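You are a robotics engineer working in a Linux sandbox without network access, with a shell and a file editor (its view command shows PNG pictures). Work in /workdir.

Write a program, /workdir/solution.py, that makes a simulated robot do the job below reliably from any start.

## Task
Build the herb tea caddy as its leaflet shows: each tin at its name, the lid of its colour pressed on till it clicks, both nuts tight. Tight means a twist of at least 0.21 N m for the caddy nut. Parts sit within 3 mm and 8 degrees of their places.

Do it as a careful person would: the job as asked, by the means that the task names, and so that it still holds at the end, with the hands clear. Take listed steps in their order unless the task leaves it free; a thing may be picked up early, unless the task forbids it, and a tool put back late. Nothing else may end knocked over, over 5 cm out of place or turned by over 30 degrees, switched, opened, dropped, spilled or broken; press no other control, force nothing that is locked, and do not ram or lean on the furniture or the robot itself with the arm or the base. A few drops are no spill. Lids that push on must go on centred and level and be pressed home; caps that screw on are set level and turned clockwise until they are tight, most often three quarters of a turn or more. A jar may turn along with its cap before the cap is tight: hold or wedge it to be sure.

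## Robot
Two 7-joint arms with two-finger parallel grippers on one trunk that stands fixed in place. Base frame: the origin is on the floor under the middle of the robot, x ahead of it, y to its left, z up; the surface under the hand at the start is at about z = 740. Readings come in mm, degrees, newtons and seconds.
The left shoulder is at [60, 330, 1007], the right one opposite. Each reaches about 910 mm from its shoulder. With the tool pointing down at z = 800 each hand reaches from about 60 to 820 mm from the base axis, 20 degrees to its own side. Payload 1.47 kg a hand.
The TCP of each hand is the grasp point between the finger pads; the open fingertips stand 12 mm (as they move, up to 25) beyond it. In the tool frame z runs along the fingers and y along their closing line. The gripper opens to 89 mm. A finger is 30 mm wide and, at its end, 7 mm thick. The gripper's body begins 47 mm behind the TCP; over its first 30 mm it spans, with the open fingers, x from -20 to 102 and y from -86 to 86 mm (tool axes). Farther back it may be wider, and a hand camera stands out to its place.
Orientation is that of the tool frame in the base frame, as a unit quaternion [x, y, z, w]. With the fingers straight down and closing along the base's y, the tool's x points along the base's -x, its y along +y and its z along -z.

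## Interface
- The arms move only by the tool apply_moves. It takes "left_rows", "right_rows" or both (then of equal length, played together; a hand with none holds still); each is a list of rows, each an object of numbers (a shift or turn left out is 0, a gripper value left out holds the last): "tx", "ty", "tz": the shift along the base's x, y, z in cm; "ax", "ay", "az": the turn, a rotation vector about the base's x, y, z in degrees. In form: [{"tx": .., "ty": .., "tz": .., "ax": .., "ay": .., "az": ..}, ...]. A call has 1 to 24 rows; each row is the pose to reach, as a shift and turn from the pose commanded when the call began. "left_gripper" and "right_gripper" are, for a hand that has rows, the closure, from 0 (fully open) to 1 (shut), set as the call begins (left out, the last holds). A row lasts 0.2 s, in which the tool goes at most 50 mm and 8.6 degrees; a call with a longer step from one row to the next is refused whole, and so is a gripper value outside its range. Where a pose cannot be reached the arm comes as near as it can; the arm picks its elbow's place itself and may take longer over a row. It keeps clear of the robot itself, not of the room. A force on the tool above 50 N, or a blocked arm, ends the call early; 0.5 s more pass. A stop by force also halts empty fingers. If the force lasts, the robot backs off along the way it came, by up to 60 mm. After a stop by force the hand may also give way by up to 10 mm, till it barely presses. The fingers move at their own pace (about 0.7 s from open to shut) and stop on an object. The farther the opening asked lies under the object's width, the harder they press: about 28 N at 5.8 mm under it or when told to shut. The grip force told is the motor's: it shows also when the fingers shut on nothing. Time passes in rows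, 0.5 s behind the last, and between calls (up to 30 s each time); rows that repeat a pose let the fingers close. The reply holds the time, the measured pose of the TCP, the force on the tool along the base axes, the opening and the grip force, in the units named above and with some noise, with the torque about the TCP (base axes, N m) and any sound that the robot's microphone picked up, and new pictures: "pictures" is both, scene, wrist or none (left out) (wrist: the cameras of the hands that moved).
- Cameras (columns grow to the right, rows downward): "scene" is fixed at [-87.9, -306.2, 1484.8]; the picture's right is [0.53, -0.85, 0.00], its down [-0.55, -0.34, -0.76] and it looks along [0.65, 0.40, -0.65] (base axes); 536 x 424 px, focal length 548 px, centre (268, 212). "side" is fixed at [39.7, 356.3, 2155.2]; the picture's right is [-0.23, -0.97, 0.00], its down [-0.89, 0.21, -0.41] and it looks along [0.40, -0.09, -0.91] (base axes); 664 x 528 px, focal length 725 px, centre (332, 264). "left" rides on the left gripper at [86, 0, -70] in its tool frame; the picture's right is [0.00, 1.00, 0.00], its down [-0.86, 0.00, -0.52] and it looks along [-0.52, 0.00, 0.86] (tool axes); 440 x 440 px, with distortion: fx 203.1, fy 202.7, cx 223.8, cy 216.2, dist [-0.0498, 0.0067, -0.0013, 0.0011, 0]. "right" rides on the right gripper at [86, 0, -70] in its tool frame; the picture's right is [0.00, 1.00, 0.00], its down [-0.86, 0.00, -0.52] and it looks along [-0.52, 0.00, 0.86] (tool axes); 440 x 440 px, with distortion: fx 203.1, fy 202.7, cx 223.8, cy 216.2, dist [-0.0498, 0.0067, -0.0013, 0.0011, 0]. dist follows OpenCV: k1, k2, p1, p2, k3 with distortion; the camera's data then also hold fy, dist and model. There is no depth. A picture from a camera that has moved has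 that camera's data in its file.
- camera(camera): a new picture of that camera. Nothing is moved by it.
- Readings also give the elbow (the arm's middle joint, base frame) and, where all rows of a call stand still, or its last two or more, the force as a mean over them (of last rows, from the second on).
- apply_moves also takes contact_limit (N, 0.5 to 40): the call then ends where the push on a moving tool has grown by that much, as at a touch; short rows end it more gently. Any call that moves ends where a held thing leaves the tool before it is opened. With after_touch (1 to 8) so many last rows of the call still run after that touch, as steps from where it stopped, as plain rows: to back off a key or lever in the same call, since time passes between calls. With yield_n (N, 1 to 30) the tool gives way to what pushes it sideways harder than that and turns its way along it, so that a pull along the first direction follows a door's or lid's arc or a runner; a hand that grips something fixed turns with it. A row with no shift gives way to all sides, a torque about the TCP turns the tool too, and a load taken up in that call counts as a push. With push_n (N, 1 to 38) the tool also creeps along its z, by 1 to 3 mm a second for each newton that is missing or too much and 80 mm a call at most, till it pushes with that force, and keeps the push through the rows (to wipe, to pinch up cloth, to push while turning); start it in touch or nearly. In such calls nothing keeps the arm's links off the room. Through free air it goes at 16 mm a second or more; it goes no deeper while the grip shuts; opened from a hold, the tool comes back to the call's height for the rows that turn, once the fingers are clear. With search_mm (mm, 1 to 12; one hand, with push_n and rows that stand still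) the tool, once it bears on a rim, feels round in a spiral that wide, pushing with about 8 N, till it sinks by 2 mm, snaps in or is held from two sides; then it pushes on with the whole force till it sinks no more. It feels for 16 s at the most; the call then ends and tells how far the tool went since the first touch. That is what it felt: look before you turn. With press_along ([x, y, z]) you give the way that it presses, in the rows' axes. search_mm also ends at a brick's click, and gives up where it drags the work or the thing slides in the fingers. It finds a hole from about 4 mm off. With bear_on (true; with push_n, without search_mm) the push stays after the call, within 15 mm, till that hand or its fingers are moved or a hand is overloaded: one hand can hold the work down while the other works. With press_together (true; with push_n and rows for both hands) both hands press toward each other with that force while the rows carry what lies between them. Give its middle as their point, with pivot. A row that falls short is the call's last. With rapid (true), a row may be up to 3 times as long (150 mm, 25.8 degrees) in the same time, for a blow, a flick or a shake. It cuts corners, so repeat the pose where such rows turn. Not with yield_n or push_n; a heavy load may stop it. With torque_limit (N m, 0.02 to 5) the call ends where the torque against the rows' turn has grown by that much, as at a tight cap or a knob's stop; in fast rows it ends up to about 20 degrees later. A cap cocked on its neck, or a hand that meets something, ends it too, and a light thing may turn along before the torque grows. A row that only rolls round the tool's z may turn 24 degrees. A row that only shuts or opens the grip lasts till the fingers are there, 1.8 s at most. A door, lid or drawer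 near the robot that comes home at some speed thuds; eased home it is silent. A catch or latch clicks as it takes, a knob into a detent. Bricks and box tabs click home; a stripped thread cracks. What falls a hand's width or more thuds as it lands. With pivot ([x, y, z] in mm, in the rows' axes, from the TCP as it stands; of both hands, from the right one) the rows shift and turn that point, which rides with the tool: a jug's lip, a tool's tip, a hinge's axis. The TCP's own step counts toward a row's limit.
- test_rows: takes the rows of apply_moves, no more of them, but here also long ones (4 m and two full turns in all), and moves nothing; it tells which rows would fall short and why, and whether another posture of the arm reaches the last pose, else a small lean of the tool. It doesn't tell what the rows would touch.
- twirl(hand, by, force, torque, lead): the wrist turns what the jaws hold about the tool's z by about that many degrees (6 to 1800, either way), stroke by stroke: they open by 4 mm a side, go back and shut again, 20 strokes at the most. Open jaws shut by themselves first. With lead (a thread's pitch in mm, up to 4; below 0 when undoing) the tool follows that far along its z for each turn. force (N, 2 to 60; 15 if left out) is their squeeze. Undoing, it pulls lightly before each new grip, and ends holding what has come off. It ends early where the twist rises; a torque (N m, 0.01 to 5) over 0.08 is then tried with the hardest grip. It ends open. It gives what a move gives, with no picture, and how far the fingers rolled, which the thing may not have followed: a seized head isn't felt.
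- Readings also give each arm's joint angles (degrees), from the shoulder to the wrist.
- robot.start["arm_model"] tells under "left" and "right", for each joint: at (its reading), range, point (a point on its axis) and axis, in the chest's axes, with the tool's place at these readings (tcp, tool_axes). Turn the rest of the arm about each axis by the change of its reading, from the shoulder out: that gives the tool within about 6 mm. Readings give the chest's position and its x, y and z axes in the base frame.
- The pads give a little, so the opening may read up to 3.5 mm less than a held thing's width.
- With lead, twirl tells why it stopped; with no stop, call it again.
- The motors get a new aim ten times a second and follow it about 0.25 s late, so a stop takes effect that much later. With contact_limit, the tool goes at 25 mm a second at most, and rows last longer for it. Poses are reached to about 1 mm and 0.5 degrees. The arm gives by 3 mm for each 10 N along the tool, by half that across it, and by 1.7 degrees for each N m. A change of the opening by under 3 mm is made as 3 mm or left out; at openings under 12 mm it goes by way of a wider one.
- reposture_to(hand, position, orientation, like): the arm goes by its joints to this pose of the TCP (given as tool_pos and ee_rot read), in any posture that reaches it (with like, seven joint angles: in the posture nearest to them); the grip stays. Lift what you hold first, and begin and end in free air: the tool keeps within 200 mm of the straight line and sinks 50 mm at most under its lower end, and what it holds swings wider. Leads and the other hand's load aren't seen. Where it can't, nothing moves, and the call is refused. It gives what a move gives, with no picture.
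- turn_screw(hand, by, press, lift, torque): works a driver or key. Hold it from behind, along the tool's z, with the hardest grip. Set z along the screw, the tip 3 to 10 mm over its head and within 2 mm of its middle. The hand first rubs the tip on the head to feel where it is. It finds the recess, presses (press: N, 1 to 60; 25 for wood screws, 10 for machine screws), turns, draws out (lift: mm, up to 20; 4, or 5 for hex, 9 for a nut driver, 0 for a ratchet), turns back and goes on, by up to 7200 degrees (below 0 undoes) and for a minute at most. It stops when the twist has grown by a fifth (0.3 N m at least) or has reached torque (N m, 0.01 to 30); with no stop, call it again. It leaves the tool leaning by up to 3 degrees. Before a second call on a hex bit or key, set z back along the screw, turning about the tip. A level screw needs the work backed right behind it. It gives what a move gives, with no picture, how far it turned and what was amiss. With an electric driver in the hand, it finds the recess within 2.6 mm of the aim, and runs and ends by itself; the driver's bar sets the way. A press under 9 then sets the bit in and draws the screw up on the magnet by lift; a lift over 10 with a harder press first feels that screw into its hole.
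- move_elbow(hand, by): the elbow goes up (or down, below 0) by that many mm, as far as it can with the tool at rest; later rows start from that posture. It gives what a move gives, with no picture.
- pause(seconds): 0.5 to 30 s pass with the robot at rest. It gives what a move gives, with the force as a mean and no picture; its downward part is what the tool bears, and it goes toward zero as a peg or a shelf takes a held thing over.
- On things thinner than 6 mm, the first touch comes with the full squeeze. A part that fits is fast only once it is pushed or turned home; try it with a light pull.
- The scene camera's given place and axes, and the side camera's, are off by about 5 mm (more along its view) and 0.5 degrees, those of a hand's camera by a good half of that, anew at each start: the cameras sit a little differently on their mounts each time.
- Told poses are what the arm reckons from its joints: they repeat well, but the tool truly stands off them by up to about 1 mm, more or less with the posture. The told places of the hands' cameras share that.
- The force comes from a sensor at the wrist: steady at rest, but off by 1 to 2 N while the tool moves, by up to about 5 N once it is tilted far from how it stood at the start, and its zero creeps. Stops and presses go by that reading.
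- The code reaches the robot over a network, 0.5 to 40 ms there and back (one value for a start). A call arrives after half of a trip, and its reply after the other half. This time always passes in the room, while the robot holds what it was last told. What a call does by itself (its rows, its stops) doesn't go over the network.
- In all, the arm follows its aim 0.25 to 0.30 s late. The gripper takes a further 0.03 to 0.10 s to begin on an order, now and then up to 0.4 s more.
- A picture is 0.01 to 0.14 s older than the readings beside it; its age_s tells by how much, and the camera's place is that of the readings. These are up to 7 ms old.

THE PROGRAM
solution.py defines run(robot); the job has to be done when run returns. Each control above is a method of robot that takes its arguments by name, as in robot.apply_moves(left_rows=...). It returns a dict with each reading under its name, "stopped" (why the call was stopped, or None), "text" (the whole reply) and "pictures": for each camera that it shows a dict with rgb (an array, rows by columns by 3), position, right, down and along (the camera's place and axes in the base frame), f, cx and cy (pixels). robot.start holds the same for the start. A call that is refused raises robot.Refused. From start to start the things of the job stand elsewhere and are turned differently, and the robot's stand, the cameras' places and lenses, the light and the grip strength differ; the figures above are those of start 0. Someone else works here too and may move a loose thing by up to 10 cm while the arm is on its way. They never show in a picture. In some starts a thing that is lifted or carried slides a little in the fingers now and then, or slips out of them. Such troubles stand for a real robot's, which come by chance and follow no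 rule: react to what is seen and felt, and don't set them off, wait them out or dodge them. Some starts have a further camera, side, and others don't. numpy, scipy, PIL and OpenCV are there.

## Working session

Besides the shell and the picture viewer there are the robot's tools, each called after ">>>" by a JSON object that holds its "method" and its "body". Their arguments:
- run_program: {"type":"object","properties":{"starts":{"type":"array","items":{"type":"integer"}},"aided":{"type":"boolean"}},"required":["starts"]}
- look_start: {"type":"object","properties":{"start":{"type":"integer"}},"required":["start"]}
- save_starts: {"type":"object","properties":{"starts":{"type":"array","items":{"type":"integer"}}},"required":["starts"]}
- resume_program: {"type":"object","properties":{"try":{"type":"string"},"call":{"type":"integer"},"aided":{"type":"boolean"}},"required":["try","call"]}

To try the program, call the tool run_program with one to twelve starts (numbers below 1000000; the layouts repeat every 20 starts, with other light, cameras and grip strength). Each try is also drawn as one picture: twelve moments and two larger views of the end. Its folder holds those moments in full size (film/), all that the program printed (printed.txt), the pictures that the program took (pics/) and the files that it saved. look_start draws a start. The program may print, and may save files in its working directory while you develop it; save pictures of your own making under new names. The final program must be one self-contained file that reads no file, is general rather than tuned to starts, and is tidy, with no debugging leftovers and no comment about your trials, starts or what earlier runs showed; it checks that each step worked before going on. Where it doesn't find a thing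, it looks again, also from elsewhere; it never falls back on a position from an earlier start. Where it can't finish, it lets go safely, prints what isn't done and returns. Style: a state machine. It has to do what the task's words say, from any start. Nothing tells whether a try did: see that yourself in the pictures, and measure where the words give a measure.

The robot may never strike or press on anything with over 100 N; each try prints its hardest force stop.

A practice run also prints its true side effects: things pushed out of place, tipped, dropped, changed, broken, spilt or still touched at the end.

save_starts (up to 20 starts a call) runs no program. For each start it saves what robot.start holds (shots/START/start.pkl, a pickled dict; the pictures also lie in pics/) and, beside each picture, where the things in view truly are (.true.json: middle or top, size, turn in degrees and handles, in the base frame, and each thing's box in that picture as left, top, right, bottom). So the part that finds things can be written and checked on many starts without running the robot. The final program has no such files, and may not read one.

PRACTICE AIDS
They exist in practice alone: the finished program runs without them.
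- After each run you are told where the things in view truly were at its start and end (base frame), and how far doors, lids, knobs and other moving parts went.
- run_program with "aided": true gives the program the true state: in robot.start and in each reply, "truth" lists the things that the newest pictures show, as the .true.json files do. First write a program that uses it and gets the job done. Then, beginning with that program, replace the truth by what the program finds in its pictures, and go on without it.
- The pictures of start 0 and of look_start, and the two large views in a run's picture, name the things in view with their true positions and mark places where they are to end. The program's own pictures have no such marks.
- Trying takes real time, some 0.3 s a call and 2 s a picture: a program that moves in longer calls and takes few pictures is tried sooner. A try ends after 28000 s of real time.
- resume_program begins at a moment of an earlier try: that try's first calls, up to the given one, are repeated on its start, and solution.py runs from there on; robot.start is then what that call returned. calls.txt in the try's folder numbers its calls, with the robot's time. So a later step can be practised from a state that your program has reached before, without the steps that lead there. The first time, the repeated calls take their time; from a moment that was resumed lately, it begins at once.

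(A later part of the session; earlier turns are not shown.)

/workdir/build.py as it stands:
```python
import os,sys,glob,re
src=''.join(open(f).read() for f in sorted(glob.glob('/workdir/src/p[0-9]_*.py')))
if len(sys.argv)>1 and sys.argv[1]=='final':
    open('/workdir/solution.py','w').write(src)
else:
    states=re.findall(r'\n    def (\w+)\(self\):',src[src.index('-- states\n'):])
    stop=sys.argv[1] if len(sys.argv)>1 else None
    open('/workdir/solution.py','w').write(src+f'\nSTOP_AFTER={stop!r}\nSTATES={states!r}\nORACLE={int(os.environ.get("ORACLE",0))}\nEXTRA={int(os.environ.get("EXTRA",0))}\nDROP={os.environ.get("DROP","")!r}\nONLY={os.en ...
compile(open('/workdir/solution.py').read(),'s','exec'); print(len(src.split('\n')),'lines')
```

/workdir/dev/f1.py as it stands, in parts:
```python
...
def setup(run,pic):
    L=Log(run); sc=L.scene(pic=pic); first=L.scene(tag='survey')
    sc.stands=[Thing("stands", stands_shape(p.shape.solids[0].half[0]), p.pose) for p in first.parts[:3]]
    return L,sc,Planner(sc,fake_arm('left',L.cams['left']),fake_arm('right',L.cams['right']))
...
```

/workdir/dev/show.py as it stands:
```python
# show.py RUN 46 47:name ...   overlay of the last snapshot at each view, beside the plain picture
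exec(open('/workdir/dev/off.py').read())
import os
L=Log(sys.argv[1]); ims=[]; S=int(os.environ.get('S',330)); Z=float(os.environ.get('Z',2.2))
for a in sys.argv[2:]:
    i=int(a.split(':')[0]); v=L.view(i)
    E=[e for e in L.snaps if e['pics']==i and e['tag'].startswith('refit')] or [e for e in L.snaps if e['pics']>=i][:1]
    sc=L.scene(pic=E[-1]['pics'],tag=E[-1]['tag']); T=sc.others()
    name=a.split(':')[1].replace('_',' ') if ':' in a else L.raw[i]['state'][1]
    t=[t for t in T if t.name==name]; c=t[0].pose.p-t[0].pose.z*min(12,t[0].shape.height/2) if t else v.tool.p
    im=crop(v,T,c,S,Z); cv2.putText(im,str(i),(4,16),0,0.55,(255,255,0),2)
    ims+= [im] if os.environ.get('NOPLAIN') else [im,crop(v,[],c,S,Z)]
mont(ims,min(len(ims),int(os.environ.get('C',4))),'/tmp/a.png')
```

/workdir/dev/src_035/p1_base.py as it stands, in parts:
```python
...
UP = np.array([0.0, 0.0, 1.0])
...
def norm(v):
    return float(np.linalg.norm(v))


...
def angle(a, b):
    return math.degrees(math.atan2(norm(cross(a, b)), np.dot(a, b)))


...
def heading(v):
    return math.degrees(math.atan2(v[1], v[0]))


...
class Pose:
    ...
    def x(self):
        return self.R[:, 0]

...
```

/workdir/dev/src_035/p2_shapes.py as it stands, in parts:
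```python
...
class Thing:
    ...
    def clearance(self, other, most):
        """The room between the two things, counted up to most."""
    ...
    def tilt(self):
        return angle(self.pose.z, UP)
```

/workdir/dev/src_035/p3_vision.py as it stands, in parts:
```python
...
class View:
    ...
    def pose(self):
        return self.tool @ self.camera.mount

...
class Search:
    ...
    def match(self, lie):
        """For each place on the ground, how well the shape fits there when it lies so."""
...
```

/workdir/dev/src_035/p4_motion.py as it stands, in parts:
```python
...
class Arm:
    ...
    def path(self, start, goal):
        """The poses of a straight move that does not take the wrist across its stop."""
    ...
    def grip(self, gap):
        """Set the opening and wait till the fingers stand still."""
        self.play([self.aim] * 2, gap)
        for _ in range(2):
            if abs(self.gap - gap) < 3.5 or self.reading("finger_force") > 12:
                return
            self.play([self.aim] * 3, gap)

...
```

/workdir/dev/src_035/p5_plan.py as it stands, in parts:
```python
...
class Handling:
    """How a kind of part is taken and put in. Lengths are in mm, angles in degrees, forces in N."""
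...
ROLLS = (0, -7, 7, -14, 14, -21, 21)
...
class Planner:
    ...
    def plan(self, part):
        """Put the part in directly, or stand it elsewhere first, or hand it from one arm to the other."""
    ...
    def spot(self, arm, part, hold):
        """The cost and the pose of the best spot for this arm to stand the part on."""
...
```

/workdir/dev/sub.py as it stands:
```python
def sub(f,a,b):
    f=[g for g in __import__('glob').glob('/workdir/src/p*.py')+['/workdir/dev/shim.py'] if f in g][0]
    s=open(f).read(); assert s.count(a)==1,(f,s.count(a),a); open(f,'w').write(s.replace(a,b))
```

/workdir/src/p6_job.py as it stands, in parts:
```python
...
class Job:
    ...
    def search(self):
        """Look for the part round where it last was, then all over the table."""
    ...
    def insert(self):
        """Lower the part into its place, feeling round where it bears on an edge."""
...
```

```bash
cd /workdir && cat > /tmp/r.py <<'E'
import glob,re
for f in sorted(glob.glob('runs/0[23]*/printed.txt')):
    L=open(f).read().split('\n'); plan=None
    for i,l in enumerate(L):
        if l.startswith('    plan ') and 'NONE' not in l: plan=l
        if l.startswith('  PICK') and ('divider' in l or 'handle' in l) and plan:
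            m=re.search(r'pitch(\d+)',plan)
            if not m: continue
            p=int(m[1])
            if p>60: continue
            g=[re.search(r'F(\[.*?\]).* g([\d.]+)/',x).groups() for x in L[i:i+22] if re.search(r' g[\d.]+/2\d',x)][:4]
            t=[x.strip()[:70] for x in L[i+8:i+24] if 'true' in x and 'box' not in x][:1]
            if p>0 or ('handle' in l and f>'runs/035'): print(f[5:17],l[8:22],'p',p,[x[1] for x in g],g[1][0] if len(g)>1 else '',t)
E
python /tmp/r.py | cut -c1-220
```

```text
022_start42/ handle  (call  p 11 ['17.9', '17.9', '17.9', '17.9'] [-0.4, 0.6, -1.0] ['true handle d[ 0.4 -1.5  0.1] tilt0(0) yaw0.3']
022_start44/ handle  (call  p 7 ['17.9', '17.9', '17.9', '17.9'] [-0.1, -0.3, 0.0] ['true handle d[1.8 0.2 0.2] tilt-1(1) yaw0.5']
022_start49/ handle  (call  p 8 ['18.0', '18.0', '18.0', '18.0'] [1.3, -1.4, -0.9] ['true handle d[-1.  -0.5  1.1] tilt0(0) yaw0.0']
022_start53/ handle  (call  p 14 ['20.9', '18.0', '18.0', '18.0'] [0.1, 0.2, -0.7] ['true handle d[-2.5 -1.1 -1.6] tilt-1(1) yaw0.0']
026_start60/ first cross di p 8 ['8.0', '8.0', '8.0', '8.0'] [0.0, 0.4, -0.2] ['true cross divider d[-0.7  0.1  0.4] tilt0(0) yaw0.3']
026_start60/ second cross d p 8 ['8.0', '8.0', '8.0', '8.0'] [-0.2, 0.4, -0.4] ['true cross divider d[-0.5  0.4 -0.4] tilt-1(1) yaw0.2']
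026_start60/ handle  (call  p 11 ['18.0', '18.0', '18.0', '18.0'] [-0.5, 0.1, -0.2] ['true handle d[-0.5 -0.3 -0.4] tilt-1(1) yaw-0.4']
026_start74/ first cross di p 8 ['8.1', '8.1', '8.1', '8.1'] [0.1, 0.4, -0.5] ['true cross divider d[-0.9 -0.8 -0.4] tilt-1(1) yaw0.2']
026_start74/ second cross d p 8 ['8.1', '8.1', '8.1', '8.1'] [-0.2, 0.2, -0.3] ['true cross divider d[-1.1 -0.2  0.3] tilt0(0) yaw0.3']
029_start62/ first cross di p 8 ['8.0', '8.0', '8.0', '8.0'] [-0.2, -0.1, -0.6] ['true cross divider d[0.1 2.1 0.2] tilt-1(1) yaw-0.3']
029_start62/ second cross d p 8 ['8.0', '8.0', '8.0', '8.0'] [0.2, -0.2, -0.2] ['true cross divider d[0.5 1.6 0.4] tilt0(0) yaw-0.4']
029_start69/ first cross di p 8 ['8.1', '8.1', '8.1', '8.1'] [-0.1, 0.2, 0.1] ['true cross divider d[ 0.3 -0.9 -0.2] tilt-1(1) yaw-0.4']
029_start69/ second cross d p 8 ['8.1', '8.1', '8.1', '8.1'] [-0.2, 0.4, -0.3] ['true cross divider d[-0.2 -1.   0.6] tilt-1(1) yaw-0.2']
029_start69/ handle  (call  p 8 ['17.9', '17.9', '17.9', '17.9'] [-0.1, 0.4, -1.0] ['true handle d[-0.3 -1.1 -0.4] tilt0(0) yaw-0.6']
029_start74/ first cross di p 8 ['8.1', '8.1', '8.1', '8.1'] [-0.1, 0.2, -0.2] ['true cross divider d[-0.7 -0.   0.2] tilt-1(1) yaw0.3']
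029_start74/ second cross d p 8 ['8.1', '8.1', '8.1', '8.1'] [-0.3, 0.4, -0.4] ['true cross divider d[-1.1 -0.9 -0.3] tilt0(0) yaw0.4']
031_start60/ long divider   p 3 ['8.0']  []
032_start40/ first cross di p 8 ['8.0', '8.0', '8.0'] [0.5, -0.5, -0.2] []
032_start40/ first cross di p 8 ['8.0', '8.0', '8.0', '8.0'] [0.5, -0.6, -0.2] ['true cross divider d[ 0.1 -0.6 -0.1] tilt-1(1) yaw-0.4']
032_start40/ second cross d p 8 ['8.0', '8.0', '8.0'] [0.6, -0.7, -0.3] []
032_start40/ second cross d p 8 ['8.0', '8.0', '8.0', '8.0'] [0.9, -0.7, -0.3] ['true cross divider d[ 0.6 -0.2  0.1] tilt-2(2) yaw0.3']
032_start40/ handle  (call  p 11 ['17.9', '17.9', '17.9'] [0.2, 0.0, -1.4] []
032_start45/ first cross di p 8 ['8.0', '8.0', '8.0'] [0.2, 0.2, -0.2] []
032_start45/ first cross di p 8 ['8.0', '8.0', '8.0', '8.0'] [0.2, 0.4, -0.1] ['true cross divider d[ 0.2  0.1 -0.3] tilt-1(1) yaw-0.3']
032_start45/ second cross d p 8 ['8.0', '8.0', '8.0'] [0.3, 0.3, 0.1] []
032_start45/ second cross d p 8 ['8.0', '8.0', '8.0', '8.0'] [0.3, 0.1, 0.2] ['true cross divider d[ 0.4  0.8 -0. ] tilt-179(179) yaw0.4 MISS']
032_start45/ second cross d p 8 ['8.0', '8.0', '8.0', '8.0'] [0.3, 0.2, 0.3] ['true cross divider d[ 0.4  0.8 -0.1] tilt-179(179) yaw-0.5 MISS']
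032_start45/ second cross d p 8 ['8.0', '8.0', '8.0', '8.0'] [0.3, 0.3, 0.2] ['true cross divider d[-0.1  0.6 -0.3] tilt-179(179) yaw0.3 MISS']
032_start69/ first cross di p 8 ['8.1', '8.1', '8.1'] [-0.3, 0.0, 0.0] []
032_start69/ first cross di p 8 ['9.2', '8.5', '8.1', '8.1'] [-0.2, 0.1, 0.1] ['true cross divider d[ 0.2 -0.8  0.4] tilt-2(2) yaw-0.4']
032_start69/ second cross d p 8 ['8.1', '8.1', '8.1'] [0.0, 0.2, 0.0] []
032_start69/ second cross d p 8 ['8.1', '8.1', '8.1', '8.1'] [-0.4, 0.0, -0.2] ['true cross divider d[-1.  -1.9  0.7] tilt0(0) yaw-0.4']
032_start69/ handle  (call  p 8 ['17.9', '17.9', '17.9'] [-0.4, 0.9, -1.8] []
033_start81/ first cross di p 8 ['7.9', '7.9', '7.9', '7.9'] [0.5, -0.3, -0.2] ['true cross divider d[-0.5  0.9 -0.5] tilt-1(1) yaw-0.3']
033_start81/ second cross d p 8 ['7.9', '7.9', '7.9', '7.9'] [0.5, -0.5, -0.6] ['true cross divider d[0.4 0.8 0.3] tilt0(0) yaw-0.2']
033_start83/ first cross di p 8 ['8.1', '0.0'] [-0.1, 0.1, -0.1] []
033_start83/ first cross di p 8 ['8.1', '8.1', '8.1', '8.1'] [0.1, 0.0, -0.3] ['true cross divider d[-0.5  1.7  0. ] tilt-2(2) yaw-0.7']
033_start83/ second cross d p 8 ['8.1', '8.1', '8.1', '8.1'] [0.1, -0.1, -0.4] ['true cross divider d[-0.2  0.5 -0.2] tilt-1(1) yaw0.5']
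033_start85/ first cross di p 8 ['7.9', '7.9', '7.9', '7.9'] [0.2, 0.4, -0.2] ['true cross divider d[ 0.2 -0.7  0.2] tilt0(0) yaw0.4']
033_start85/ second cross d p 8 ['7.9', '7.9', '7.9', '7.9'] [0.3, 0.4, -0.1] ['true cross divider d[ 0.7 -1.3  0.6] tilt-1(1) yaw-0.5']
033_start87/ first cross di p 8 ['7.9', '7.9', '7.9', '7.9'] [0.0, -0.1, 0.1] ['true cross divider d[-1.2  0.9 -0.1] tilt0(0) yaw-0.1']
033_start87/ second cross d p 11 ['8.2', '7.9', '7.9', '7.9'] [0.3, 0.1, -0.3] ['true cross divider d[-1.4  0.4 -0.4] tilt-2(2) yaw0.2']
033_start87/ handle  (call  p 7 ['18.2', '18.2', '18.2', '18.2'] [-0.4, 0.1, -1.2] ['true handle d[-0.4  0.9 -0.3] tilt-1(1) yaw0.2']
033_start91/ first cross di p 8 ['8.1', '8.1', '8.1', '8.1'] [0.2, 0.5, -0.5] ['true cross divider d[-0.6  0.5 -0.7] tilt-1(1) yaw0.4']
033_start91/ second cross d p 8 ['8.1', '8.1', '8.1', '8.1'] [0.4, 0.3, -0.4] ['true cross divider d[ 0.   0.6 -0.8] tilt0(0) yaw0.1']
033_start91/ handle  (call  p 8 ['18.0', '18.0', '18.0', '18.0'] [0.0, 0.5, -2.3] ['true handle d[ 0.1 -0.6 -1.4] tilt0(0) yaw0.2']
035_start101 first cross di p 8 ['8.0', '8.0', '8.0', '8.0'] [0.0, 0.6, -0.4] ['true cross divider d[ 0.9  0.1 -0.1] tilt-1(1) yaw-0.2']
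035_start101 second cross d p 8 ['8.0', '8.0', '8.0', '8.0'] [-0.1, 0.5, -0.3] ['true cross divider d[0.8 0.4 0.7] tilt-1(1) yaw0.0']
035_start101 handle  (call  p 0 ['17.9', '17.9', '17.9', '17.9'] [0.3, 0.9, -0.6] ['true handle d[ 1.4 -0.3  0.1] tilt-1(1) yaw0.5']
035_start103 first cross di p 8 ['8.2', '8.2', '8.2', '8.2'] [-0.3, -0.1, -0.3] ['true cross divider d[ 0.4  0.3 -0.1] tilt-0(1) yaw-0.1']
035_start103 second cross d p 8 ['8.2', '8.2', '8.2', '8.2'] [-0.4, 0.1, -0.5] ['true cross divider d[1.  0.8 0.3] tilt-1(1) yaw-0.0']
035_start103 handle  (call  p 7 ['17.9', '17.9', '17.9', '17.9'] [-0.9, 0.0, -1.0] ['true handle d[ 0.9 -0.8  0.1] tilt0(0) yaw-0.0']
035_start104 first cross di p 8 ['8.0', '8.0', '8.0', '8.0'] [-0.3, -0.1, -0.3] ['true cross divider d[0.1 0.5 4.4] tilt-1(1) yaw0.2 MISS']
035_start104 second cross d p 8 ['8.0', '8.0', '8.0', '8.0'] [-0.3, -0.3, -0.3] ['true cross divider d[-0.3  0.1  0.1] tilt-1(1) yaw-0.6']
035_start104 handle  (call  p 7 ['18.0', '18.0', '18.0', '18.0'] [-0.3, -0.1, -0.6] ['true handle d[ 0.3 -0.2 -1.3] tilt0(0) yaw0.3']
035_start106 first cross di p 8 ['8.1', '8.1', '8.1', '8.1'] [0.3, 0.2, 0.0] ['true cross divider d[-0.5  0.5  0.7] tilt-1(1) yaw0.1']
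035_start106 second cross d p 8 ['8.1', '8.1', '8.1', '8.1'] [0.0, 0.0, -0.4] ['true cross divider d[-0.3 -0.  -0.3] tilt-2(2) yaw-0.2']
035_start106 handle  (call  p 14 ['18.1', '18.1', '18.1', '18.1'] [0.0, -0.3, -0.7] ['true handle d[ 1.1  0.3 -2. ] tilt-1(1) yaw0.0']
035_start108 first cross di p 8 ['8.1', '8.1', '8.1', '8.1'] [0.5, 0.0, -0.6] ['true cross divider d[-0.1 -0.2 -0. ] tilt-1(1) yaw0.1']
035_start108 second cross d p 8 ['8.1', '8.1', '8.1', '8.1'] [0.4, -0.1, -0.4] ['true cross divider d[-0.  -0.4  0.1] tilt-1(1) yaw0.3']
035_start108 handle  (call  p 0 ['17.9', '17.9', '17.9', '17.9'] [0.6, -0.5, -1.0] ['true handle d[ 0.9 -1.1 -0.2] tilt0(0) yaw0.1']
035_start111 first cross di p 8 ['8.0', '8.0', '8.0', '8.0'] [-0.1, -0.4, -0.4] ['true cross divider d[-0.3  0.1 -0.3] tilt-1(1) yaw0.3']
035_start111 second cross d p 8 ['8.0', '8.0', '8.0', '8.0'] [-0.4, 0.3, -0.7] ['true cross divider d[ 0.1 -0.  -0.8] tilt0(0) yaw0.5']
035_start111 handle  (call  p 8 ['18.0', '18.0', '18.0', '18.0'] [-0.1, -0.9, -1.6] ['true handle d[-1.6 -0.3  1.1] tilt-1(1) yaw0.3']
036_start100 first cross di p 8 ['8.1', '8.1', '8.1', '8.1'] [0.1, -0.4, -0.5] ['true cross divider d[-0.4  0.5  0.5] tilt-1(1) yaw0.2']
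036_start100 second cross d p 8 ['8.1', '8.1', '8.1', '8.1'] [0.0, -0.3, -0.7] ['true cross divider d[-0.9  0.8  0. ] tilt0(0) yaw0.0']
036_start100 handle  (call  p 11 ['18.0', '18.0', '18.0', '18.0'] [0.3, -0.7, -1.4] ['true handle d[-0.9 -0.9  0.1] tilt-1(1) yaw0.4']
036_start102 first cross di p 8 ['8.0', '8.0', '8.0', '8.0'] [0.1, 0.2, -0.4] ['true cross divider d[-0.4  1.2  0.1] tilt-1(1) yaw-0.4']
036_start102 second cross d p 8 ['8.0', '8.0', '8.0', '8.0'] [0.7, -0.1, -0.6] ['true cross divider d[ 0.   1.4 -0.3] tilt-1(1) yaw0.4']
036_start102 handle  (call  p 11 ['18.1', '18.1', '18.1', '18.1'] [0.6, 0.3, -1.4] ['true handle d[-0.3  0.9 -0.4] tilt-1(1) yaw0.2']
036_start105 first cross di p 8 ['8.0', '8.0', '8.0', '8.0'] [-0.2, -0.4, -0.6] ['true cross divider d[-0.6 -0.6 -0.3] tilt-1(1) yaw-0.5']
036_start105 second cross d p 8 ['8.0', '8.0', '8.0', '8.0'] [-0.6, -0.9, -0.7] ['true cross divider d[-0.5 -0.6 -0.1] tilt-1(1) yaw0.4']
036_start105 handle  (call  p 0 ['17.9', '17.9', '17.9', '17.9'] [0.6, 0.3, -0.8] ['true handle d[0.1 0.1 0.1] tilt-1(1) yaw-0.3']
036_start107 first cross di p 11 ['8.4', '7.9', '7.9', '7.9'] [-0.9, -0.3, 0.0] ['true cross divider d[ 0.3 -1.3 -0.6] tilt-1(1) yaw0.0']
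036_start107 second cross d p 8 ['7.9', '7.9', '7.9', '7.9'] [-0.1, -0.1, 0.0] ['true cross divider d[ 0.4 -0.7  1. ] tilt-2(2) yaw-0.6']
036_start107 handle  (call  p 7 ['18.0', '18.0', '18.0', '18.0'] [0.2, 0.2, -0.9] ['true handle d[ 0.2 -1.4 -1. ] tilt-1(1) yaw0.2']
036_start109 first cross di p 8 ['8.0', '8.0', '8.0', '8.0'] [-0.2, 0.2, -0.2] ['true cross divider d[-0.3 -0.6  0.4] tilt-1(1) yaw0.3']
036_start109 second cross d p 8 ['8.0', '8.0', '8.0', '8.0'] [0.1, 0.4, -0.2] ['true cross divider d[-0.1 -0.1 -0.1] tilt0(0) yaw0.0']
036_start109 handle  (call  p 8 ['18.1', '18.1', '18.1', '18.1'] [0.4, 0.7, -0.5] ['true handle d[0.  0.3 0.5] tilt0(0) yaw0.1']
036_start110 first cross di p 8 ['7.9', '7.9', '7.9', '7.9'] [-0.1, 0.9, 0.0] ['true cross divider d[0.4 0.1 3.8] tilt0(0) yaw0.2 MISS']
036_start110 second cross d p 8 ['7.9', '7.9', '7.9', '7.9'] [0.0, 1.0, 0.0] ['true cross divider d[-0.  -0.   0.1] tilt-1(1) yaw0.2']
036_start110 handle  (call  p 21 ['22.1']  []
036_start112 first cross di p 8 ['8.2', '8.2', '8.2', '8.2'] [-0.6, 0.0, 0.6] ['true cross divider d[ 0.2 -0.4 -0. ] tilt0(0) yaw0.4']
036_start112 second cross d p 8 ['8.2', '8.2', '8.2', '8.2'] [-0.7, 0.0, 0.1] ['true cross divider d[0.3 0.2 0.2] tilt-1(1) yaw-0.4']
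036_start112 handle  (call  p 7 ['17.9', '17.9', '17.9', '17.9'] [0.7, 0.3, 0.2] ['true handle d[ 0.7  0.1 -0.1] tilt-1(1) yaw0.4']
037_start113 first cross di p 8 ['7.9', '7.9', '7.9', '7.9'] [-0.2, 0.0, -0.3] ['true cross divider d[-0.2  1.1  0.2] tilt-2(2) yaw-0.2']
037_start113 second cross d p 8 ['7.9', '7.9', '7.9', '7.9'] [-0.5, -0.1, -0.8] ['true cross divider d[-1.   1.2  0.2] tilt-1(1) yaw-0.3']
037_start113 handle  (call  p 16 ['18.0', '18.0', '18.0', '18.0'] [-0.7, -0.3, -1.1] ['true handle d[0.8 0.3 1.7] tilt-1(1) yaw-0.2']
037_start114 first cross di p 8 ['8.1', '8.1', '8.1', '8.1'] [-0.1, 0.3, -0.4] ['true cross divider d[-0.7  0.5  0.1] tilt-2(2) yaw0.4']
037_start114 second cross d p 8 ['8.1', '8.1', '8.1', '8.1'] [-0.2, 0.3, -0.7] ['true cross divider d[-0.8  0.6  0.1] tilt-1(1) yaw0.5']
037_start114 handle  (call  p 0 ['17.9', '17.9', '17.9', '17.9'] [0.0, 0.7, -1.8] ['true handle d[ 0.2 -1.8 -0.2] tilt-1(1) yaw-0.1']
037_start115 first cross di p 8 ['8.0', '8.0', '8.0', '8.0'] [-0.4, 0.3, -0.3] ['true cross divider d[-0.9  0.5 -0.4] tilt-1(1) yaw0.3']
037_start115 second cross d p 8 ['8.0', '8.0', '8.0', '8.0'] [-0.3, 0.2, -0.3] ['true cross divider d[-1.1 -0.1  0.1] tilt0(0) yaw0.5']
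037_start115 handle  (call  p 0 ['18.0', '18.0', '0.0'] [-0.1, 0.1, -1.6] []
037_start115 handle  (call  p 0 ['18.0', '18.0', '18.0', '18.0'] [0.2, 0.2, -1.5] ['true handle d[-0.7  0.3  0. ] tilt0(0) yaw0.3']
037_start116 long divider   p 14 ['10.1', '10.1', '8.2', '8.2'] [-0.3, 0.3, -11.7] []
037_start117 first cross di p 8 ['8.0', '8.0', '8.0', '8.0'] [-0.9, -0.4, -0.2] ['true cross divider d[-0.7 -0.3  3.9] tilt-1(1) yaw0.3 MISS']
037_start117 second cross d p 8 ['8.0', '8.0', '8.0', '8.0'] [-0.2, -0.5, -0.3] ['true cross divider d[-0.3 -0.4  5.3] tilt0(0) yaw0.4 MISS']
037_start117 handle  (call  p 0 ['18.1', '18.1', '18.1', '18.1'] [0.3, 0.0, -1.2] ['true handle d[-0.7  0.5  1.2] tilt-1(1) yaw0.4']
037_start118 first cross di p 8 ['8.1', '8.1', '8.1', '8.1'] [0.0, 0.4, -0.3] ['true cross divider d[0.3 0.3 0.7] tilt-1(1) yaw-0.2']
037_start118 second cross d p 8 ['8.1', '8.1', '8.1', '8.1'] [0.1, 0.1, -0.1] ['true cross divider d[ 0.8 -0.8 -0. ] tilt-1(1) yaw-0.1']
037_start118 handle  (call  p 8 ['17.9', '17.9', '17.9', '17.9'] [0.2, -0.2, -0.4] ['true handle d[-0.2  0.  -0.3] tilt0(0) yaw-0.1']
037_start119 first cross di p 8 ['7.9', '7.9', '7.9', '7.9'] [-0.1, -0.5, -0.1] ['true cross divider d[ 0.5 -0.4  0. ] tilt-1(1) yaw0.3']
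037_start119 second cross d p 8 ['7.9', '7.9', '7.9', '7.9'] [-0.3, -0.2, 0.2] ['true cross divider d[ 0.  -0.8  0.6] tilt0(0) yaw-0.7']
037_start119 handle  (call  p 0 ['18.0', '18.0', '18.0', '18.0'] [-0.1, -0.3, -1.2] ['true handle d[ 0.5 -1.4 -0.1] tilt-1(1) yaw-0.3']
037_start130 first cross di p 8 ['8.1', '8.1', '8.1', '8.1'] [-0.3, 0.0, -0.1] ['true cross divider d[-0.5 -3.7  0.3] tilt-1(1) yaw0.4 MISS']
037_start130 second cross d p 8 ['8.1', '8.1', '8.1', '8.1'] [0.2, -0.1, -0.2] ['true cross divider d[-1.  -2.3  0.6] tilt-1(1) yaw0.2']
037_start130 handle  (call  p 21 ['22.0', '22.0', '22.0', '22.0'] [-0.3, -0.6, -1.6] ['true handle d[-12.4  -7.8  -2.5] tilt-20(20) yaw0.4 MISS']
037_start130 handle  (call  p 0 ['0.0']  []
037_start130 handle  (call  p 0 ['18.0', '18.0', '18.0', '18.0'] [0.0, 0.1, -1.1] ['true handle d[1.1 0.5 2.2] tilt-1(1) yaw-0.4']
037_start130 handle  (call  p 0 ['18.0', '18.0', '18.0', '18.0'] [-0.2, -0.6, -1.9] ['true handle d[ 1.1 -2.4 -0.1] tilt0(0) yaw-0.0']
```

View /tmp/b.png

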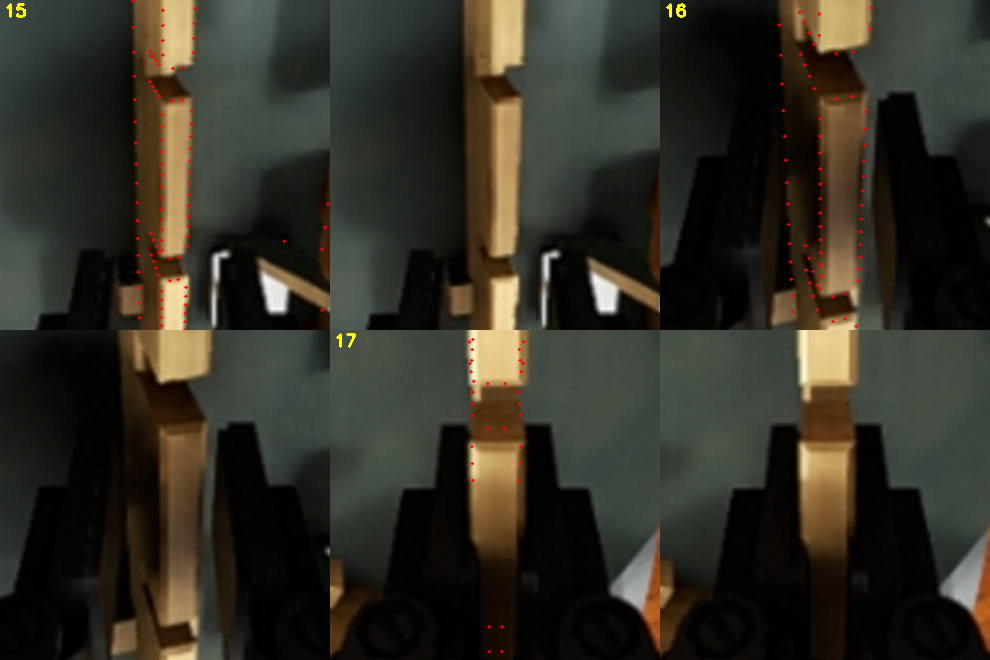

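```bash
cd /workdir && export OMP_NUM_THREADS=1 && S=440 Z=1 C=3 NOPLAIN=1 python dev/show.py 037_start130 127 128 129 130 132 135; grep -h -A3 "AIM: handle\|AIM: .*divider" runs/03[5-7]*/printed.txt | grep -h "refit" | awk '{print $2,$3,$4,$5,$6,$7,$8}' | sed 's/v[0-9]*(1)//; s/d\[.*//' | sort | awk '{printf "%s; ", $0} END {print ""}' | cut -c1-2500
```

```text
first cross divider  ok e0.45 c0.78; first cross divider  ok e0.49 c0.70; first cross divider  ok e0.53 c0.89; first cross divider  ok e0.58 c0.91; first cross divider  ok e0.63 c0.85; first cross divider  ok e0.64 c0.79; first cross divider  ok e0.67 c0.77; first cross divider  ok e0.67 c0.79; first cross divider  ok e0.69 c0.63; first cross divider  ok e0.70 c0.71; first cross divider  ok e0.70 c0.81; first cross divider  ok e0.71 c0.84; first cross divider  ok e0.72 c0.69; first cross divider  ok e0.73 c0.85; first cross divider  ok e0.76 c0.61; first cross divider  ok e0.76 c0.79; first cross divider  ok e0.76 c0.87; first cross divider  ok e0.77 c0.82; first cross divider  ok e0.77 c0.86; first cross divider  ok e0.79 c0.85; handle  ok e0.20 c0.86 ; handle  ok e0.55 c0.51 ; handle  ok e0.60 c0.73 ; handle  ok e0.62 c0.49 ; handle  ok e0.65 c0.44 ; handle  ok e0.66 c0.68 ; handle  ok e0.68 c0.59 ; handle  ok e0.69 c0.43 ; handle  ok e0.71 c0.48 ; handle  ok e0.71 c0.50 ; handle  ok e0.71 c0.50 ; handle  ok e0.72 c0.47 ; handle  ok e0.75 c0.53 ; handle  ok e0.76 c0.57 ; handle  ok e0.80 c0.47 ; handle  ok e0.80 c0.47 ; handle  ok e0.81 c0.58 ; handle  ok e0.82 c0.54 ; handle  ok e0.83 c0.64 ; handle  ok e0.84 c0.55 ; handle  ok e0.87 c0.61 ; long divider  ok e0.21 c0.78 ; long divider  ok e0.34 c0.76 ; long divider  ok e0.36 c0.89 ; long divider  ok e0.51 c0.76 ; long divider  ok e0.51 c0.77 ; long divider  ok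 e0.66 c0.76 ; long divider  ok e0.66 c0.80 ; long divider  ok e0.67 c0.92 ; long divider  ok e0.70 c0.75 ; long divider  ok e0.71 c0.74 ; long divider  ok e0.71 c0.78 ; long divider  ok e0.72 c0.90 ; long divider  ok e0.73 c0.78 ; long divider  ok e0.73 c0.85 ; long divider  ok e0.74 c0.79 ; long divider  ok e0.75 c0.79 ; long divider  ok e0.76 c0.83 ; long divider  ok e0.78 c0.91 ; long divider  ok e0.79 c0.82 ; long divider  ok e0.79 c0.94 ; long divider  ok e0.81 c0.81 ; long divider  ok e0.81 c0.94 ; long divider  ok e0.82 c0.93 ; second cross divider  ok e0.53 c0.77; second cross divider  ok e0.60 c0.62; second cross divider  ok e0.64 c0.78; second cross divider  ok e0.64 c0.81; second cross divider  ok e0.64 c0.85; second cross divider  ok e0.66 c0.66; second cross divider  ok e0.66 c0.75; second cross divider  ok e0.68 c0.78; second cross divider  ok e0.70 c0.68; second cross divider  ok e0.71 c0.70; second cross divider  ok e0.72 c0.85; second cross divider  ok e0.72 c0.88; second cross divider  ok e0.73 c0.71; second cross divider  ok e0.
```

View /tmp/a.png

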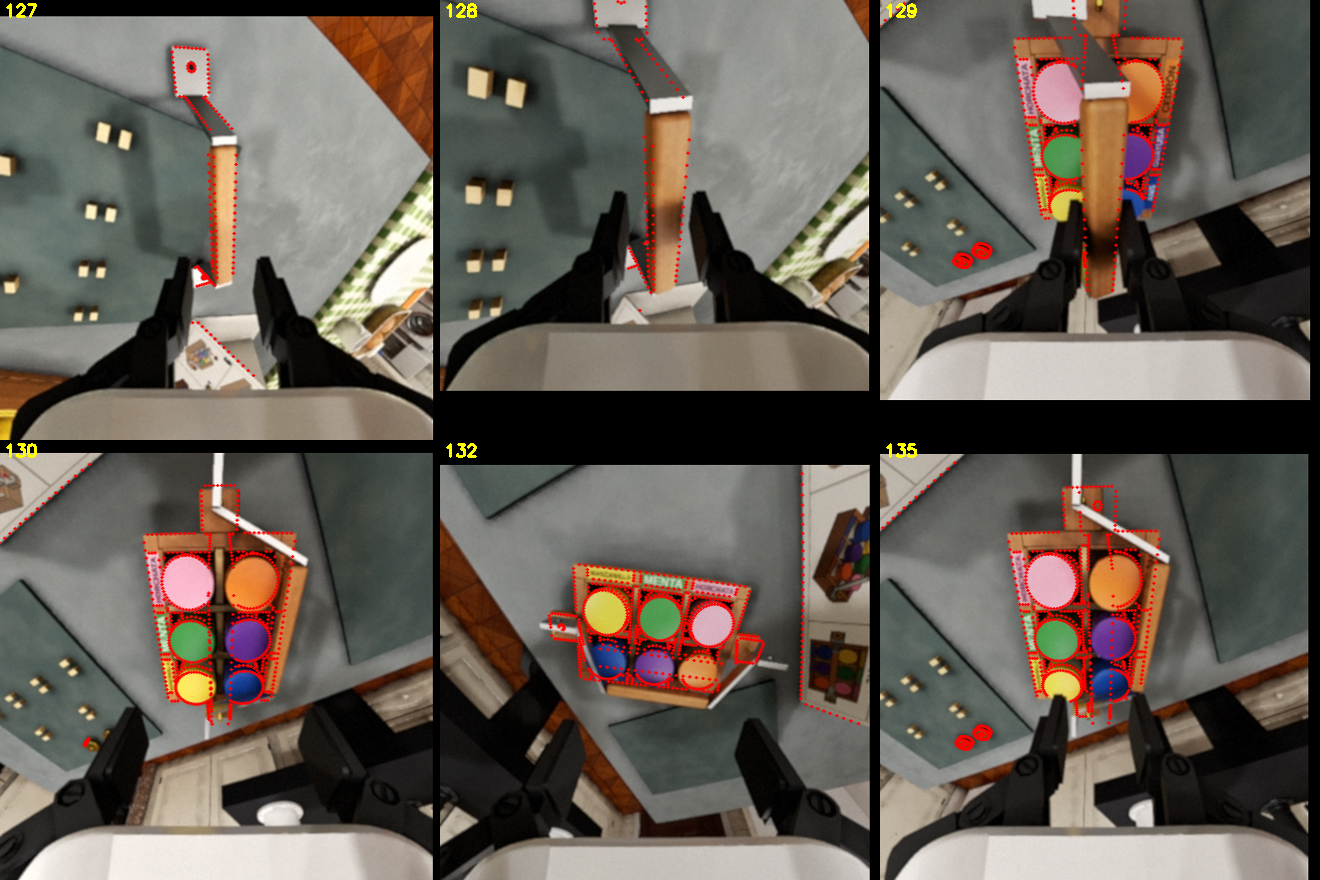

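```bash
cd /workdir && cat > /tmp/r.py <<'E'
import glob,re,collections,numpy as np
D=collections.defaultdict(list)
for f in sorted(glob.glob('runs/03[3-7]*/printed.txt')):
    L=open(f).read().split('\n'); st=None
    for i,l in enumerate(L):
        m=re.match(r'  ([A-Z_]+): ',l)
        if m: st=m[1]
        m=re.match(r'    refit (.*) v(\d+)\((\d+)\) (ok|FAIL) e([\d.]+) c([\d.]+) d\[(.*?)\]',l)
        if m and m[1]!='box':
            k=m[1].split()[-1]
            t=re.search(r'true .* d\[(.*?)\] tilt(-?\d+)',L[i+1])
            if not t: bad=None
            else:
                d=np.array(t[1].split(),float); bad=np.hypot(*d[:2])>4.5 or abs(int(t[2]))>8
            e,c=float(m[5]),float(m[6])
            D[st,k,bad].append((round(e*(.45+.55*c),2),f[5:17],int(m[2]),round(np.linalg.norm(np.array(m[7].split(),float)),1)))
for k in sorted(D,key=str):
    if k[0] in('VERIFY','AIM','PICK','LOCATE','SET_DOWN'):
        v=sorted(D[k]); 
        print(k,len(v),[x[0] for x in (v[::-1] if k[2] else v)[:7]], (v[::-1] if k[2] else v)[0][1:])
E
python /tmp/r.py
```

```text
('AIM', 'divider', False) 76 [0.3, 0.34, 0.38, 0.4, 0.41, 0.45, 0.46] ('037_start116', 18, np.float64(0.2))
('AIM', 'divider', True) 3 [0.44, 0.31, 0.18] ('037_start116', 17, np.float64(0.2))
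('AIM', 'handle', False) 24 [0.4, 0.45, 0.45, 0.47, 0.51, 0.51, 0.51] ('036_start105', 119, np.float64(0.2))
('AIM', 'handle', np.True_) 1 [0.18] ('037_start130', 129, np.float64(0.3))
('AIM', 'lid', False) 141 [0.3, 0.36, 0.36, 0.4, 0.47, 0.48, 0.51] ('035_start101', 105, np.float64(7.3))
('AIM', 'lid', None) 24 [0.66, 0.68, 0.68, 0.69, 0.69, 0.69, 0.7] ('037_start119', 82, np.float64(0.3))
('AIM', 'nut', None) 46 [0.43, 0.46, 0.47, 0.48, 0.48, 0.5, 0.5] ('033_start87/', 113, np.float64(0.1))
('AIM', 'tin', False) 408 [0.27, 0.27, 0.27, 0.27, 0.29, 0.29, 0.29] ('033_start85/', 78, np.float64(0.4))
('AIM', 'tin', np.True_) 3 [0.44, 0.4, 0.4] ('037_start130', 52, np.float64(0.6))
('LOCATE', 'divider', False) 160 [0.6, 0.62, 0.63, 0.63, 0.65, 0.65, 0.65] ('035_start111', 19, np.float64(0.8))
('LOCATE', 'divider', True) 8 [0.69, 0.62, 0.57, 0.46, 0.44, 0.43, 0.41] ('037_start116', 33, np.float64(3.3))
('LOCATE', 'handle', False) 56 [0.4, 0.45, 0.46, 0.5, 0.51, 0.53, 0.53] ('037_start130', 207, np.float64(3.6))
('LOCATE', 'handle', np.True_) 7 [0.26, 0.23, 0.22, 0.06, 0.05, 0.02, 0.02] ('037_start130', 134, np.float64(8.6))
('LOCATE', 'lid', False) 263 [0.12, 0.21, 0.41, 0.42, 0.48, 0.49, 0.51] ('035_start101', 103, np.float64(0.0))
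('LOCATE', 'lid', None) 48 [0.54, 0.73, 0.74, 0.74, 0.75, 0.76, 0.79] ('037_start130', 98, np.float64(1.6))
('LOCATE', 'lid', np.True_) 4 [0.05, 0.05, 0.04, 0.04] ('033_start87/', 65, np.float64(0.0))
('LOCATE', 'nut', None) 96 [0.57, 0.57, 0.58, 0.63, 0.64, 0.64, 0.65] ('035_start101', 127, np.float64(0.8))
('LOCATE', 'tin', False) 411 [0.28, 0.28, 0.32, 0.32, 0.34, 0.35, 0.36] ('033_start83/', 42, np.float64(0.1))
('LOCATE', 'tin', np.True_) 7 [0.1, 0.04, 0.03, 0.03, 0.02, 0.02, 0.02] ('035_start106', 41, np.float64(0.0))
('PICK', 'divider', False) 156 [0.44, 0.46, 0.47, 0.47, 0.48, 0.49, 0.49] ('037_start130', 21, np.float64(1.7))
('PICK', 'divider', np.True_) 2 [0.5, 0.3] ('037_start116', 34, np.float64(0.3))
('PICK', 'handle', False) 52 [0.15, 0.28, 0.36, 0.38, 0.39, 0.41, 0.45] ('037_start130', 205, np.float64(0.0))
('PICK', 'handle', np.True_) 3 [0.43, 0.33, 0.22] ('037_start130', 205, np.float64(4.5))
('PICK', 'lid', False) 259 [0.41, 0.43, 0.44, 0.45, 0.45, 0.45, 0.46] ('037_start130', 95, np.float64(3.4))
('PICK', 'lid', None) 48 [0.45, 0.51, 0.51, 0.52, 0.54, 0.56, 0.59] ('037_start130', 99, np.float64(3.1))
('PICK', 'nut', None) 96 [0.05, 0.05, 0.27, 0.39, 0.44, 0.46, 0.46] ('035_start104', 108, np.float64(0.0))
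('PICK', 'tin', False) 388 [0.24, 0.25, 0.28, 0.3, 0.31, 0.33, 0.35] ('036_start107', 40, np.float64(1.4))
('PICK', 'tin', np.True_) 10 [0.54, 0.44, 0.42, 0.42, 0.39, 0.38, 0.35] ('037_start117', 67, np.float64(3.7))
('SET_DOWN', 'divider', np.True_) 1 [0.01] ('037_start116', 20, np.float64(0.0))
('SET_DOWN', 'handle', False) 1 [0.78] ('037_start130', 212, np.float64(1.5))
('SET_DOWN', 'lid', False) 18 [0.56, 0.68, 0.68, 0.72, 0.74, 0.77, 0.77] ('036_start100', 82, np.float64(1.8))
('SET_DOWN', 'tin', False) 88 [0.29, 0.3, 0.34, 0.41, 0.43, 0.45, 0.45] ('035_start106', 39, np.float64(4.1))
('VERIFY', 'divider', False) 75 [0.72, 0.73, 0.73, 0.75, 0.75, 0.76, 0.76] ('036_start107', 22, np.float64(1.3))
('VERIFY', 'handle', False) 23 [0.58, 0.6, 0.62, 0.62, 0.63, 0.63, 0.64] ('035_start111', 108, np.float64(1.4))
('VERIFY', 'handle', np.True_) 2 [0.2, 0.11] ('037_start130', 132, np.float64(2.9))
('VERIFY', 'lid', False) 121 [0.61, 0.63, 0.65, 0.65, 0.67, 0.67, 0.67] ('037_start130', 89, np.float64(1.7))
('VERIFY', 'lid', None) 24 [0.65, 0.66, 0.68, 0.7, 0.71, 0.74, 0.75] ('035_start104', 82, np.float64(0.6))
('VERIFY', 'nut', None) 46 [0.44, 0.51, 0.55, 0.57, 0.58, 0.58, 0.59] ('037_start130', 220, np.float64(2.2))
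('VERIFY', 'tin', False) 170 [0.25, 0.28, 0.28, 0.28, 0.28, 0.29, 0.29] ('035_start106', 82, np.float64(1.0))
```

```bash
cd /workdir && export OMP_NUM_THREADS=1 && cat dev/f1.py dev/sub.py; cat > /tmp/e.py <<'E'
import sys; sys.path.insert(0,'dev')
from sub import sub
sub('p5','''ROLLS = (0, -7, 7, -14, 14, -21, 21)
LONG_DIVIDER = Handling(18, 12, 60, 3, (2.2, 0.6, 2), short=16, rolls=ROLLS, offsets=(0, -57, 57))
CROSS_DIVIDER = Handling(12, 12, 48, 3, (2.2, 0.8, 2), sink=12.5, rolls=ROLLS)
''','''LONG_DIVIDER = Handling(18, 12, 60, 3, (2.2, 0.6, 2), short=16, rolls=(0, -6, 6), offsets=(0, -57, 57))
CROSS_DIVIDER = Handling(12, 12, 48, 3, (2.2, 0.8, 2), sink=12.5, rolls=(0, -7, 7))
''')
sub('p5','short=10, rolls=ROLLS, offsets=(0, -15, 15))','short=10, rolls=(0, -7, 7, -14, 14, -21, 21), offsets=(0, -15, 15))')
E
python /tmp/e.py; python build.py; cat > /tmp/t.py <<'E'
exec(open('/workdir/dev/f1.py').read())
L,sc,pl=setup('037_start116',14)
d=sc.parts[0]; h=[p for p in sc.parts if p.name=='handle'][0]
print(d.pose.p,heading(d.pose.x),h.pose.p,heading(h.pose.x))
print([(o.name,round(d.clearance(o,70.),1)) for o in sc.parts[1:] if o.pose and d.clearance(o,70.)<70])
for p in (d,h):
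    q=pl.plan(p); print(p.name, q and (q.arm.name,q.grip.p,angle(q.grip.z,-UP),q.gap,q.cost,q.spot and q.spot.p))
E
python /tmp/t.py
```

```text
exec(open('/workdir/dev/off.py').read())
def fake_arm(name,cam):
    a=Arm.__new__(Arm); a.name,a.side=name,1 if name=='left' else -1; a.shoulder=np.array([60,330*a.side,1007.]); a.held=None; a.camera=cam; return a
def setup(run,pic):
    L=Log(run); sc=L.scene(pic=pic); first=L.scene(tag='survey')
    sc.stands=[Thing("stands", stands_shape(p.shape.solids[0].half[0]), p.pose) for p in first.parts[:3]]
    return L,sc,Planner(sc,fake_arm('left',L.cams['left']),fake_arm('right',L.cams['right']))
def show(pl,part):
    t=time.time(); p=pl.plan(part); tool=part.pose@p.grip
    print('plan',p.arm.name,ps(tool),'grip',ps(p.grip),'w',p.grip.width,'gap',p.gap,'cost %.0f'%p.cost,'spot',ps(p.spot),'%.1fs'%(time.time()-t)); return p
def chain(pl,part):
    p=show(pl,part); a=p.arm; hold=centred(part,p.grip.inverse())
    if hold.z[2]>-0.5:
        t=time.time(); a.held,a.hold,a.width=part,hold,p.grip.width
        g=pl.meeting(a,part); part.pose=g@hold; print(' give',g.p,'z',g.z*10,'x',g.x*10,'tw %.0f'%a.twist(g),'%.1fs'%(time.time()-t))
        pl.scene.hands=[hand(g,a.width)]; q=show(pl,part); T=part.pose@q.grip; print(' take z',T.z*10,'x',T.x*10,'tw %.0f'%q.arm.twist(T))
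        a.held=None; pl.scene.hands=[]
        if q.arm is pl.helper: t=time.time(); c,s=pl.spot(q.arm,part,centred(part,q.grip.inverse())); print(' spot',c,ps(s),'%.1fs'%(time.time()-t))
if __name__=='__main__':
  for run,pic,name,ids in (('029_start60',19,'long divider',(17,18,19)),('029_start62',91,'purple tin',(89,90,91)),('029_start62',36,'pink tin',(34,35,36))):
    L,sc,pl=setup(run,pic); part=[p for p in sc.parts if p.name==name][0]; c=part.middle; part.pose=None; part.troubles=1
    V=[L.view(i) for i in ids]; t=time.time()
    sc.find(part,V,(c[:2]-230,c[:2]+230),True); print(name,ps(part.pose),part.middle,'%.2f %.2f'%evidence(part,V,sc.others(part)),'%.1fs'%(time.time()-t),true_of(V[-1],name,c))
    sc.settle(part); print(' settled',part.middle)
    chain(pl,part)
def sub(f,a,b):
    f=[g for g in __import__('glob').glob('/workdir/src/p*.py')+['/workdir/dev/shim.py'] if f in g][0]
    s=open(f).read(); assert s.count(a)==1,(f,s.count(a),a); open(f,'w').write(s.replace(a,b))
2078 lines
long divider [507.3 521.8 753.3|-88/103] [525.1 522.4 757.4] 0.82 0.82 4.6s {'name': 'long divider', 'centre': [525.0, 522.0, 761.0], 'size': [179.0, 8.0, 37.0], 'yaw': -88.0, 'tilt': 115, 'foot_top_z': [748.0, 773.0]}
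 settled [525.1 522.4 757.5]
plan left [525.8 500.4 775.3|92/180] grip [22.1 17.2 -22.2|180/77] w 36.5 gap 56.5 cost 58 spot None 0.1s
 give [582.1  28.1 919.6] z [ 0.  -7.8 -6.2] x [-10.   0.   0.] tw 30 0.2s
plan right [548.0 -5.3 924.2|-0/128] grip [-12.0 0.0 6.8|-0/180] w 8.0 gap 28.0 cost 16 spot None 0.0s
 take z [ 0.   7.8 -6.2] x [10. -0. -0.] tw 146
 spot 1.3825590339894627 [553.4 87.7 776.5|0/0] 0.0s
purple tin [407.6 -59.4 757.0|-157/89] [435.7 -48.9 756.5] 0.80 0.60 2.9s {'name': 'guayusa tin', 'centre': [437.0, -48.0, 763.0], 'size': [46.0, 46.0, 60.0], 'yaw': -69.0, 'tilt': 90, 'foot_top_z': [732.0, 794.0]}
 settled [435.7 -48.9 763.5]
plan left [424.5 -53.1 774.9|-159/139] grip [-11.3 0.0 -17.8|-0/132] w 45.8 gap 65.8 cost 43 spot [547.4 237.7 800.0|165/0] 1.8s
pink tin [462.4 -4.9 793.2|-0/1] [463.   -4.9 763.2] 0.78 0.94 1.2s {'name': 'horchata tin', 'centre': [464.0, -5.0, 770.0], 'size': [46.0, 46.0, 60.0], 'yaw': -79.0, 'tilt': 0, 'foot_top_z': [740.0, 800.0]}
 settled [463.   -4.9 770.4]
plan left [462.7 -4.9 787.6|-45/179] grip [0.0 0.0 -12.8|-45/180] w 45.8 gap 65.8 cost 0 spot [547.4 237.7 800.0|165/0] 1.3s
[591.2 512.2 785. ] 91.30323818705746 [628.6 564.4 826.6] 92.432266843137
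[('handle', np.float64(20.1)), ('first nut', np.float64(55.9)), ('second nut', np.float64(55.5))]
long divider ('left', array([0. , 2. , 6.7]), 6.000000000000001, 15.0, 33.567183921820074, None)
handle ('left', array([0., 0., 7.]), 0.0, 38.0, 0.8477736040500605, array([489.5, 219.8, 822. ]))
```

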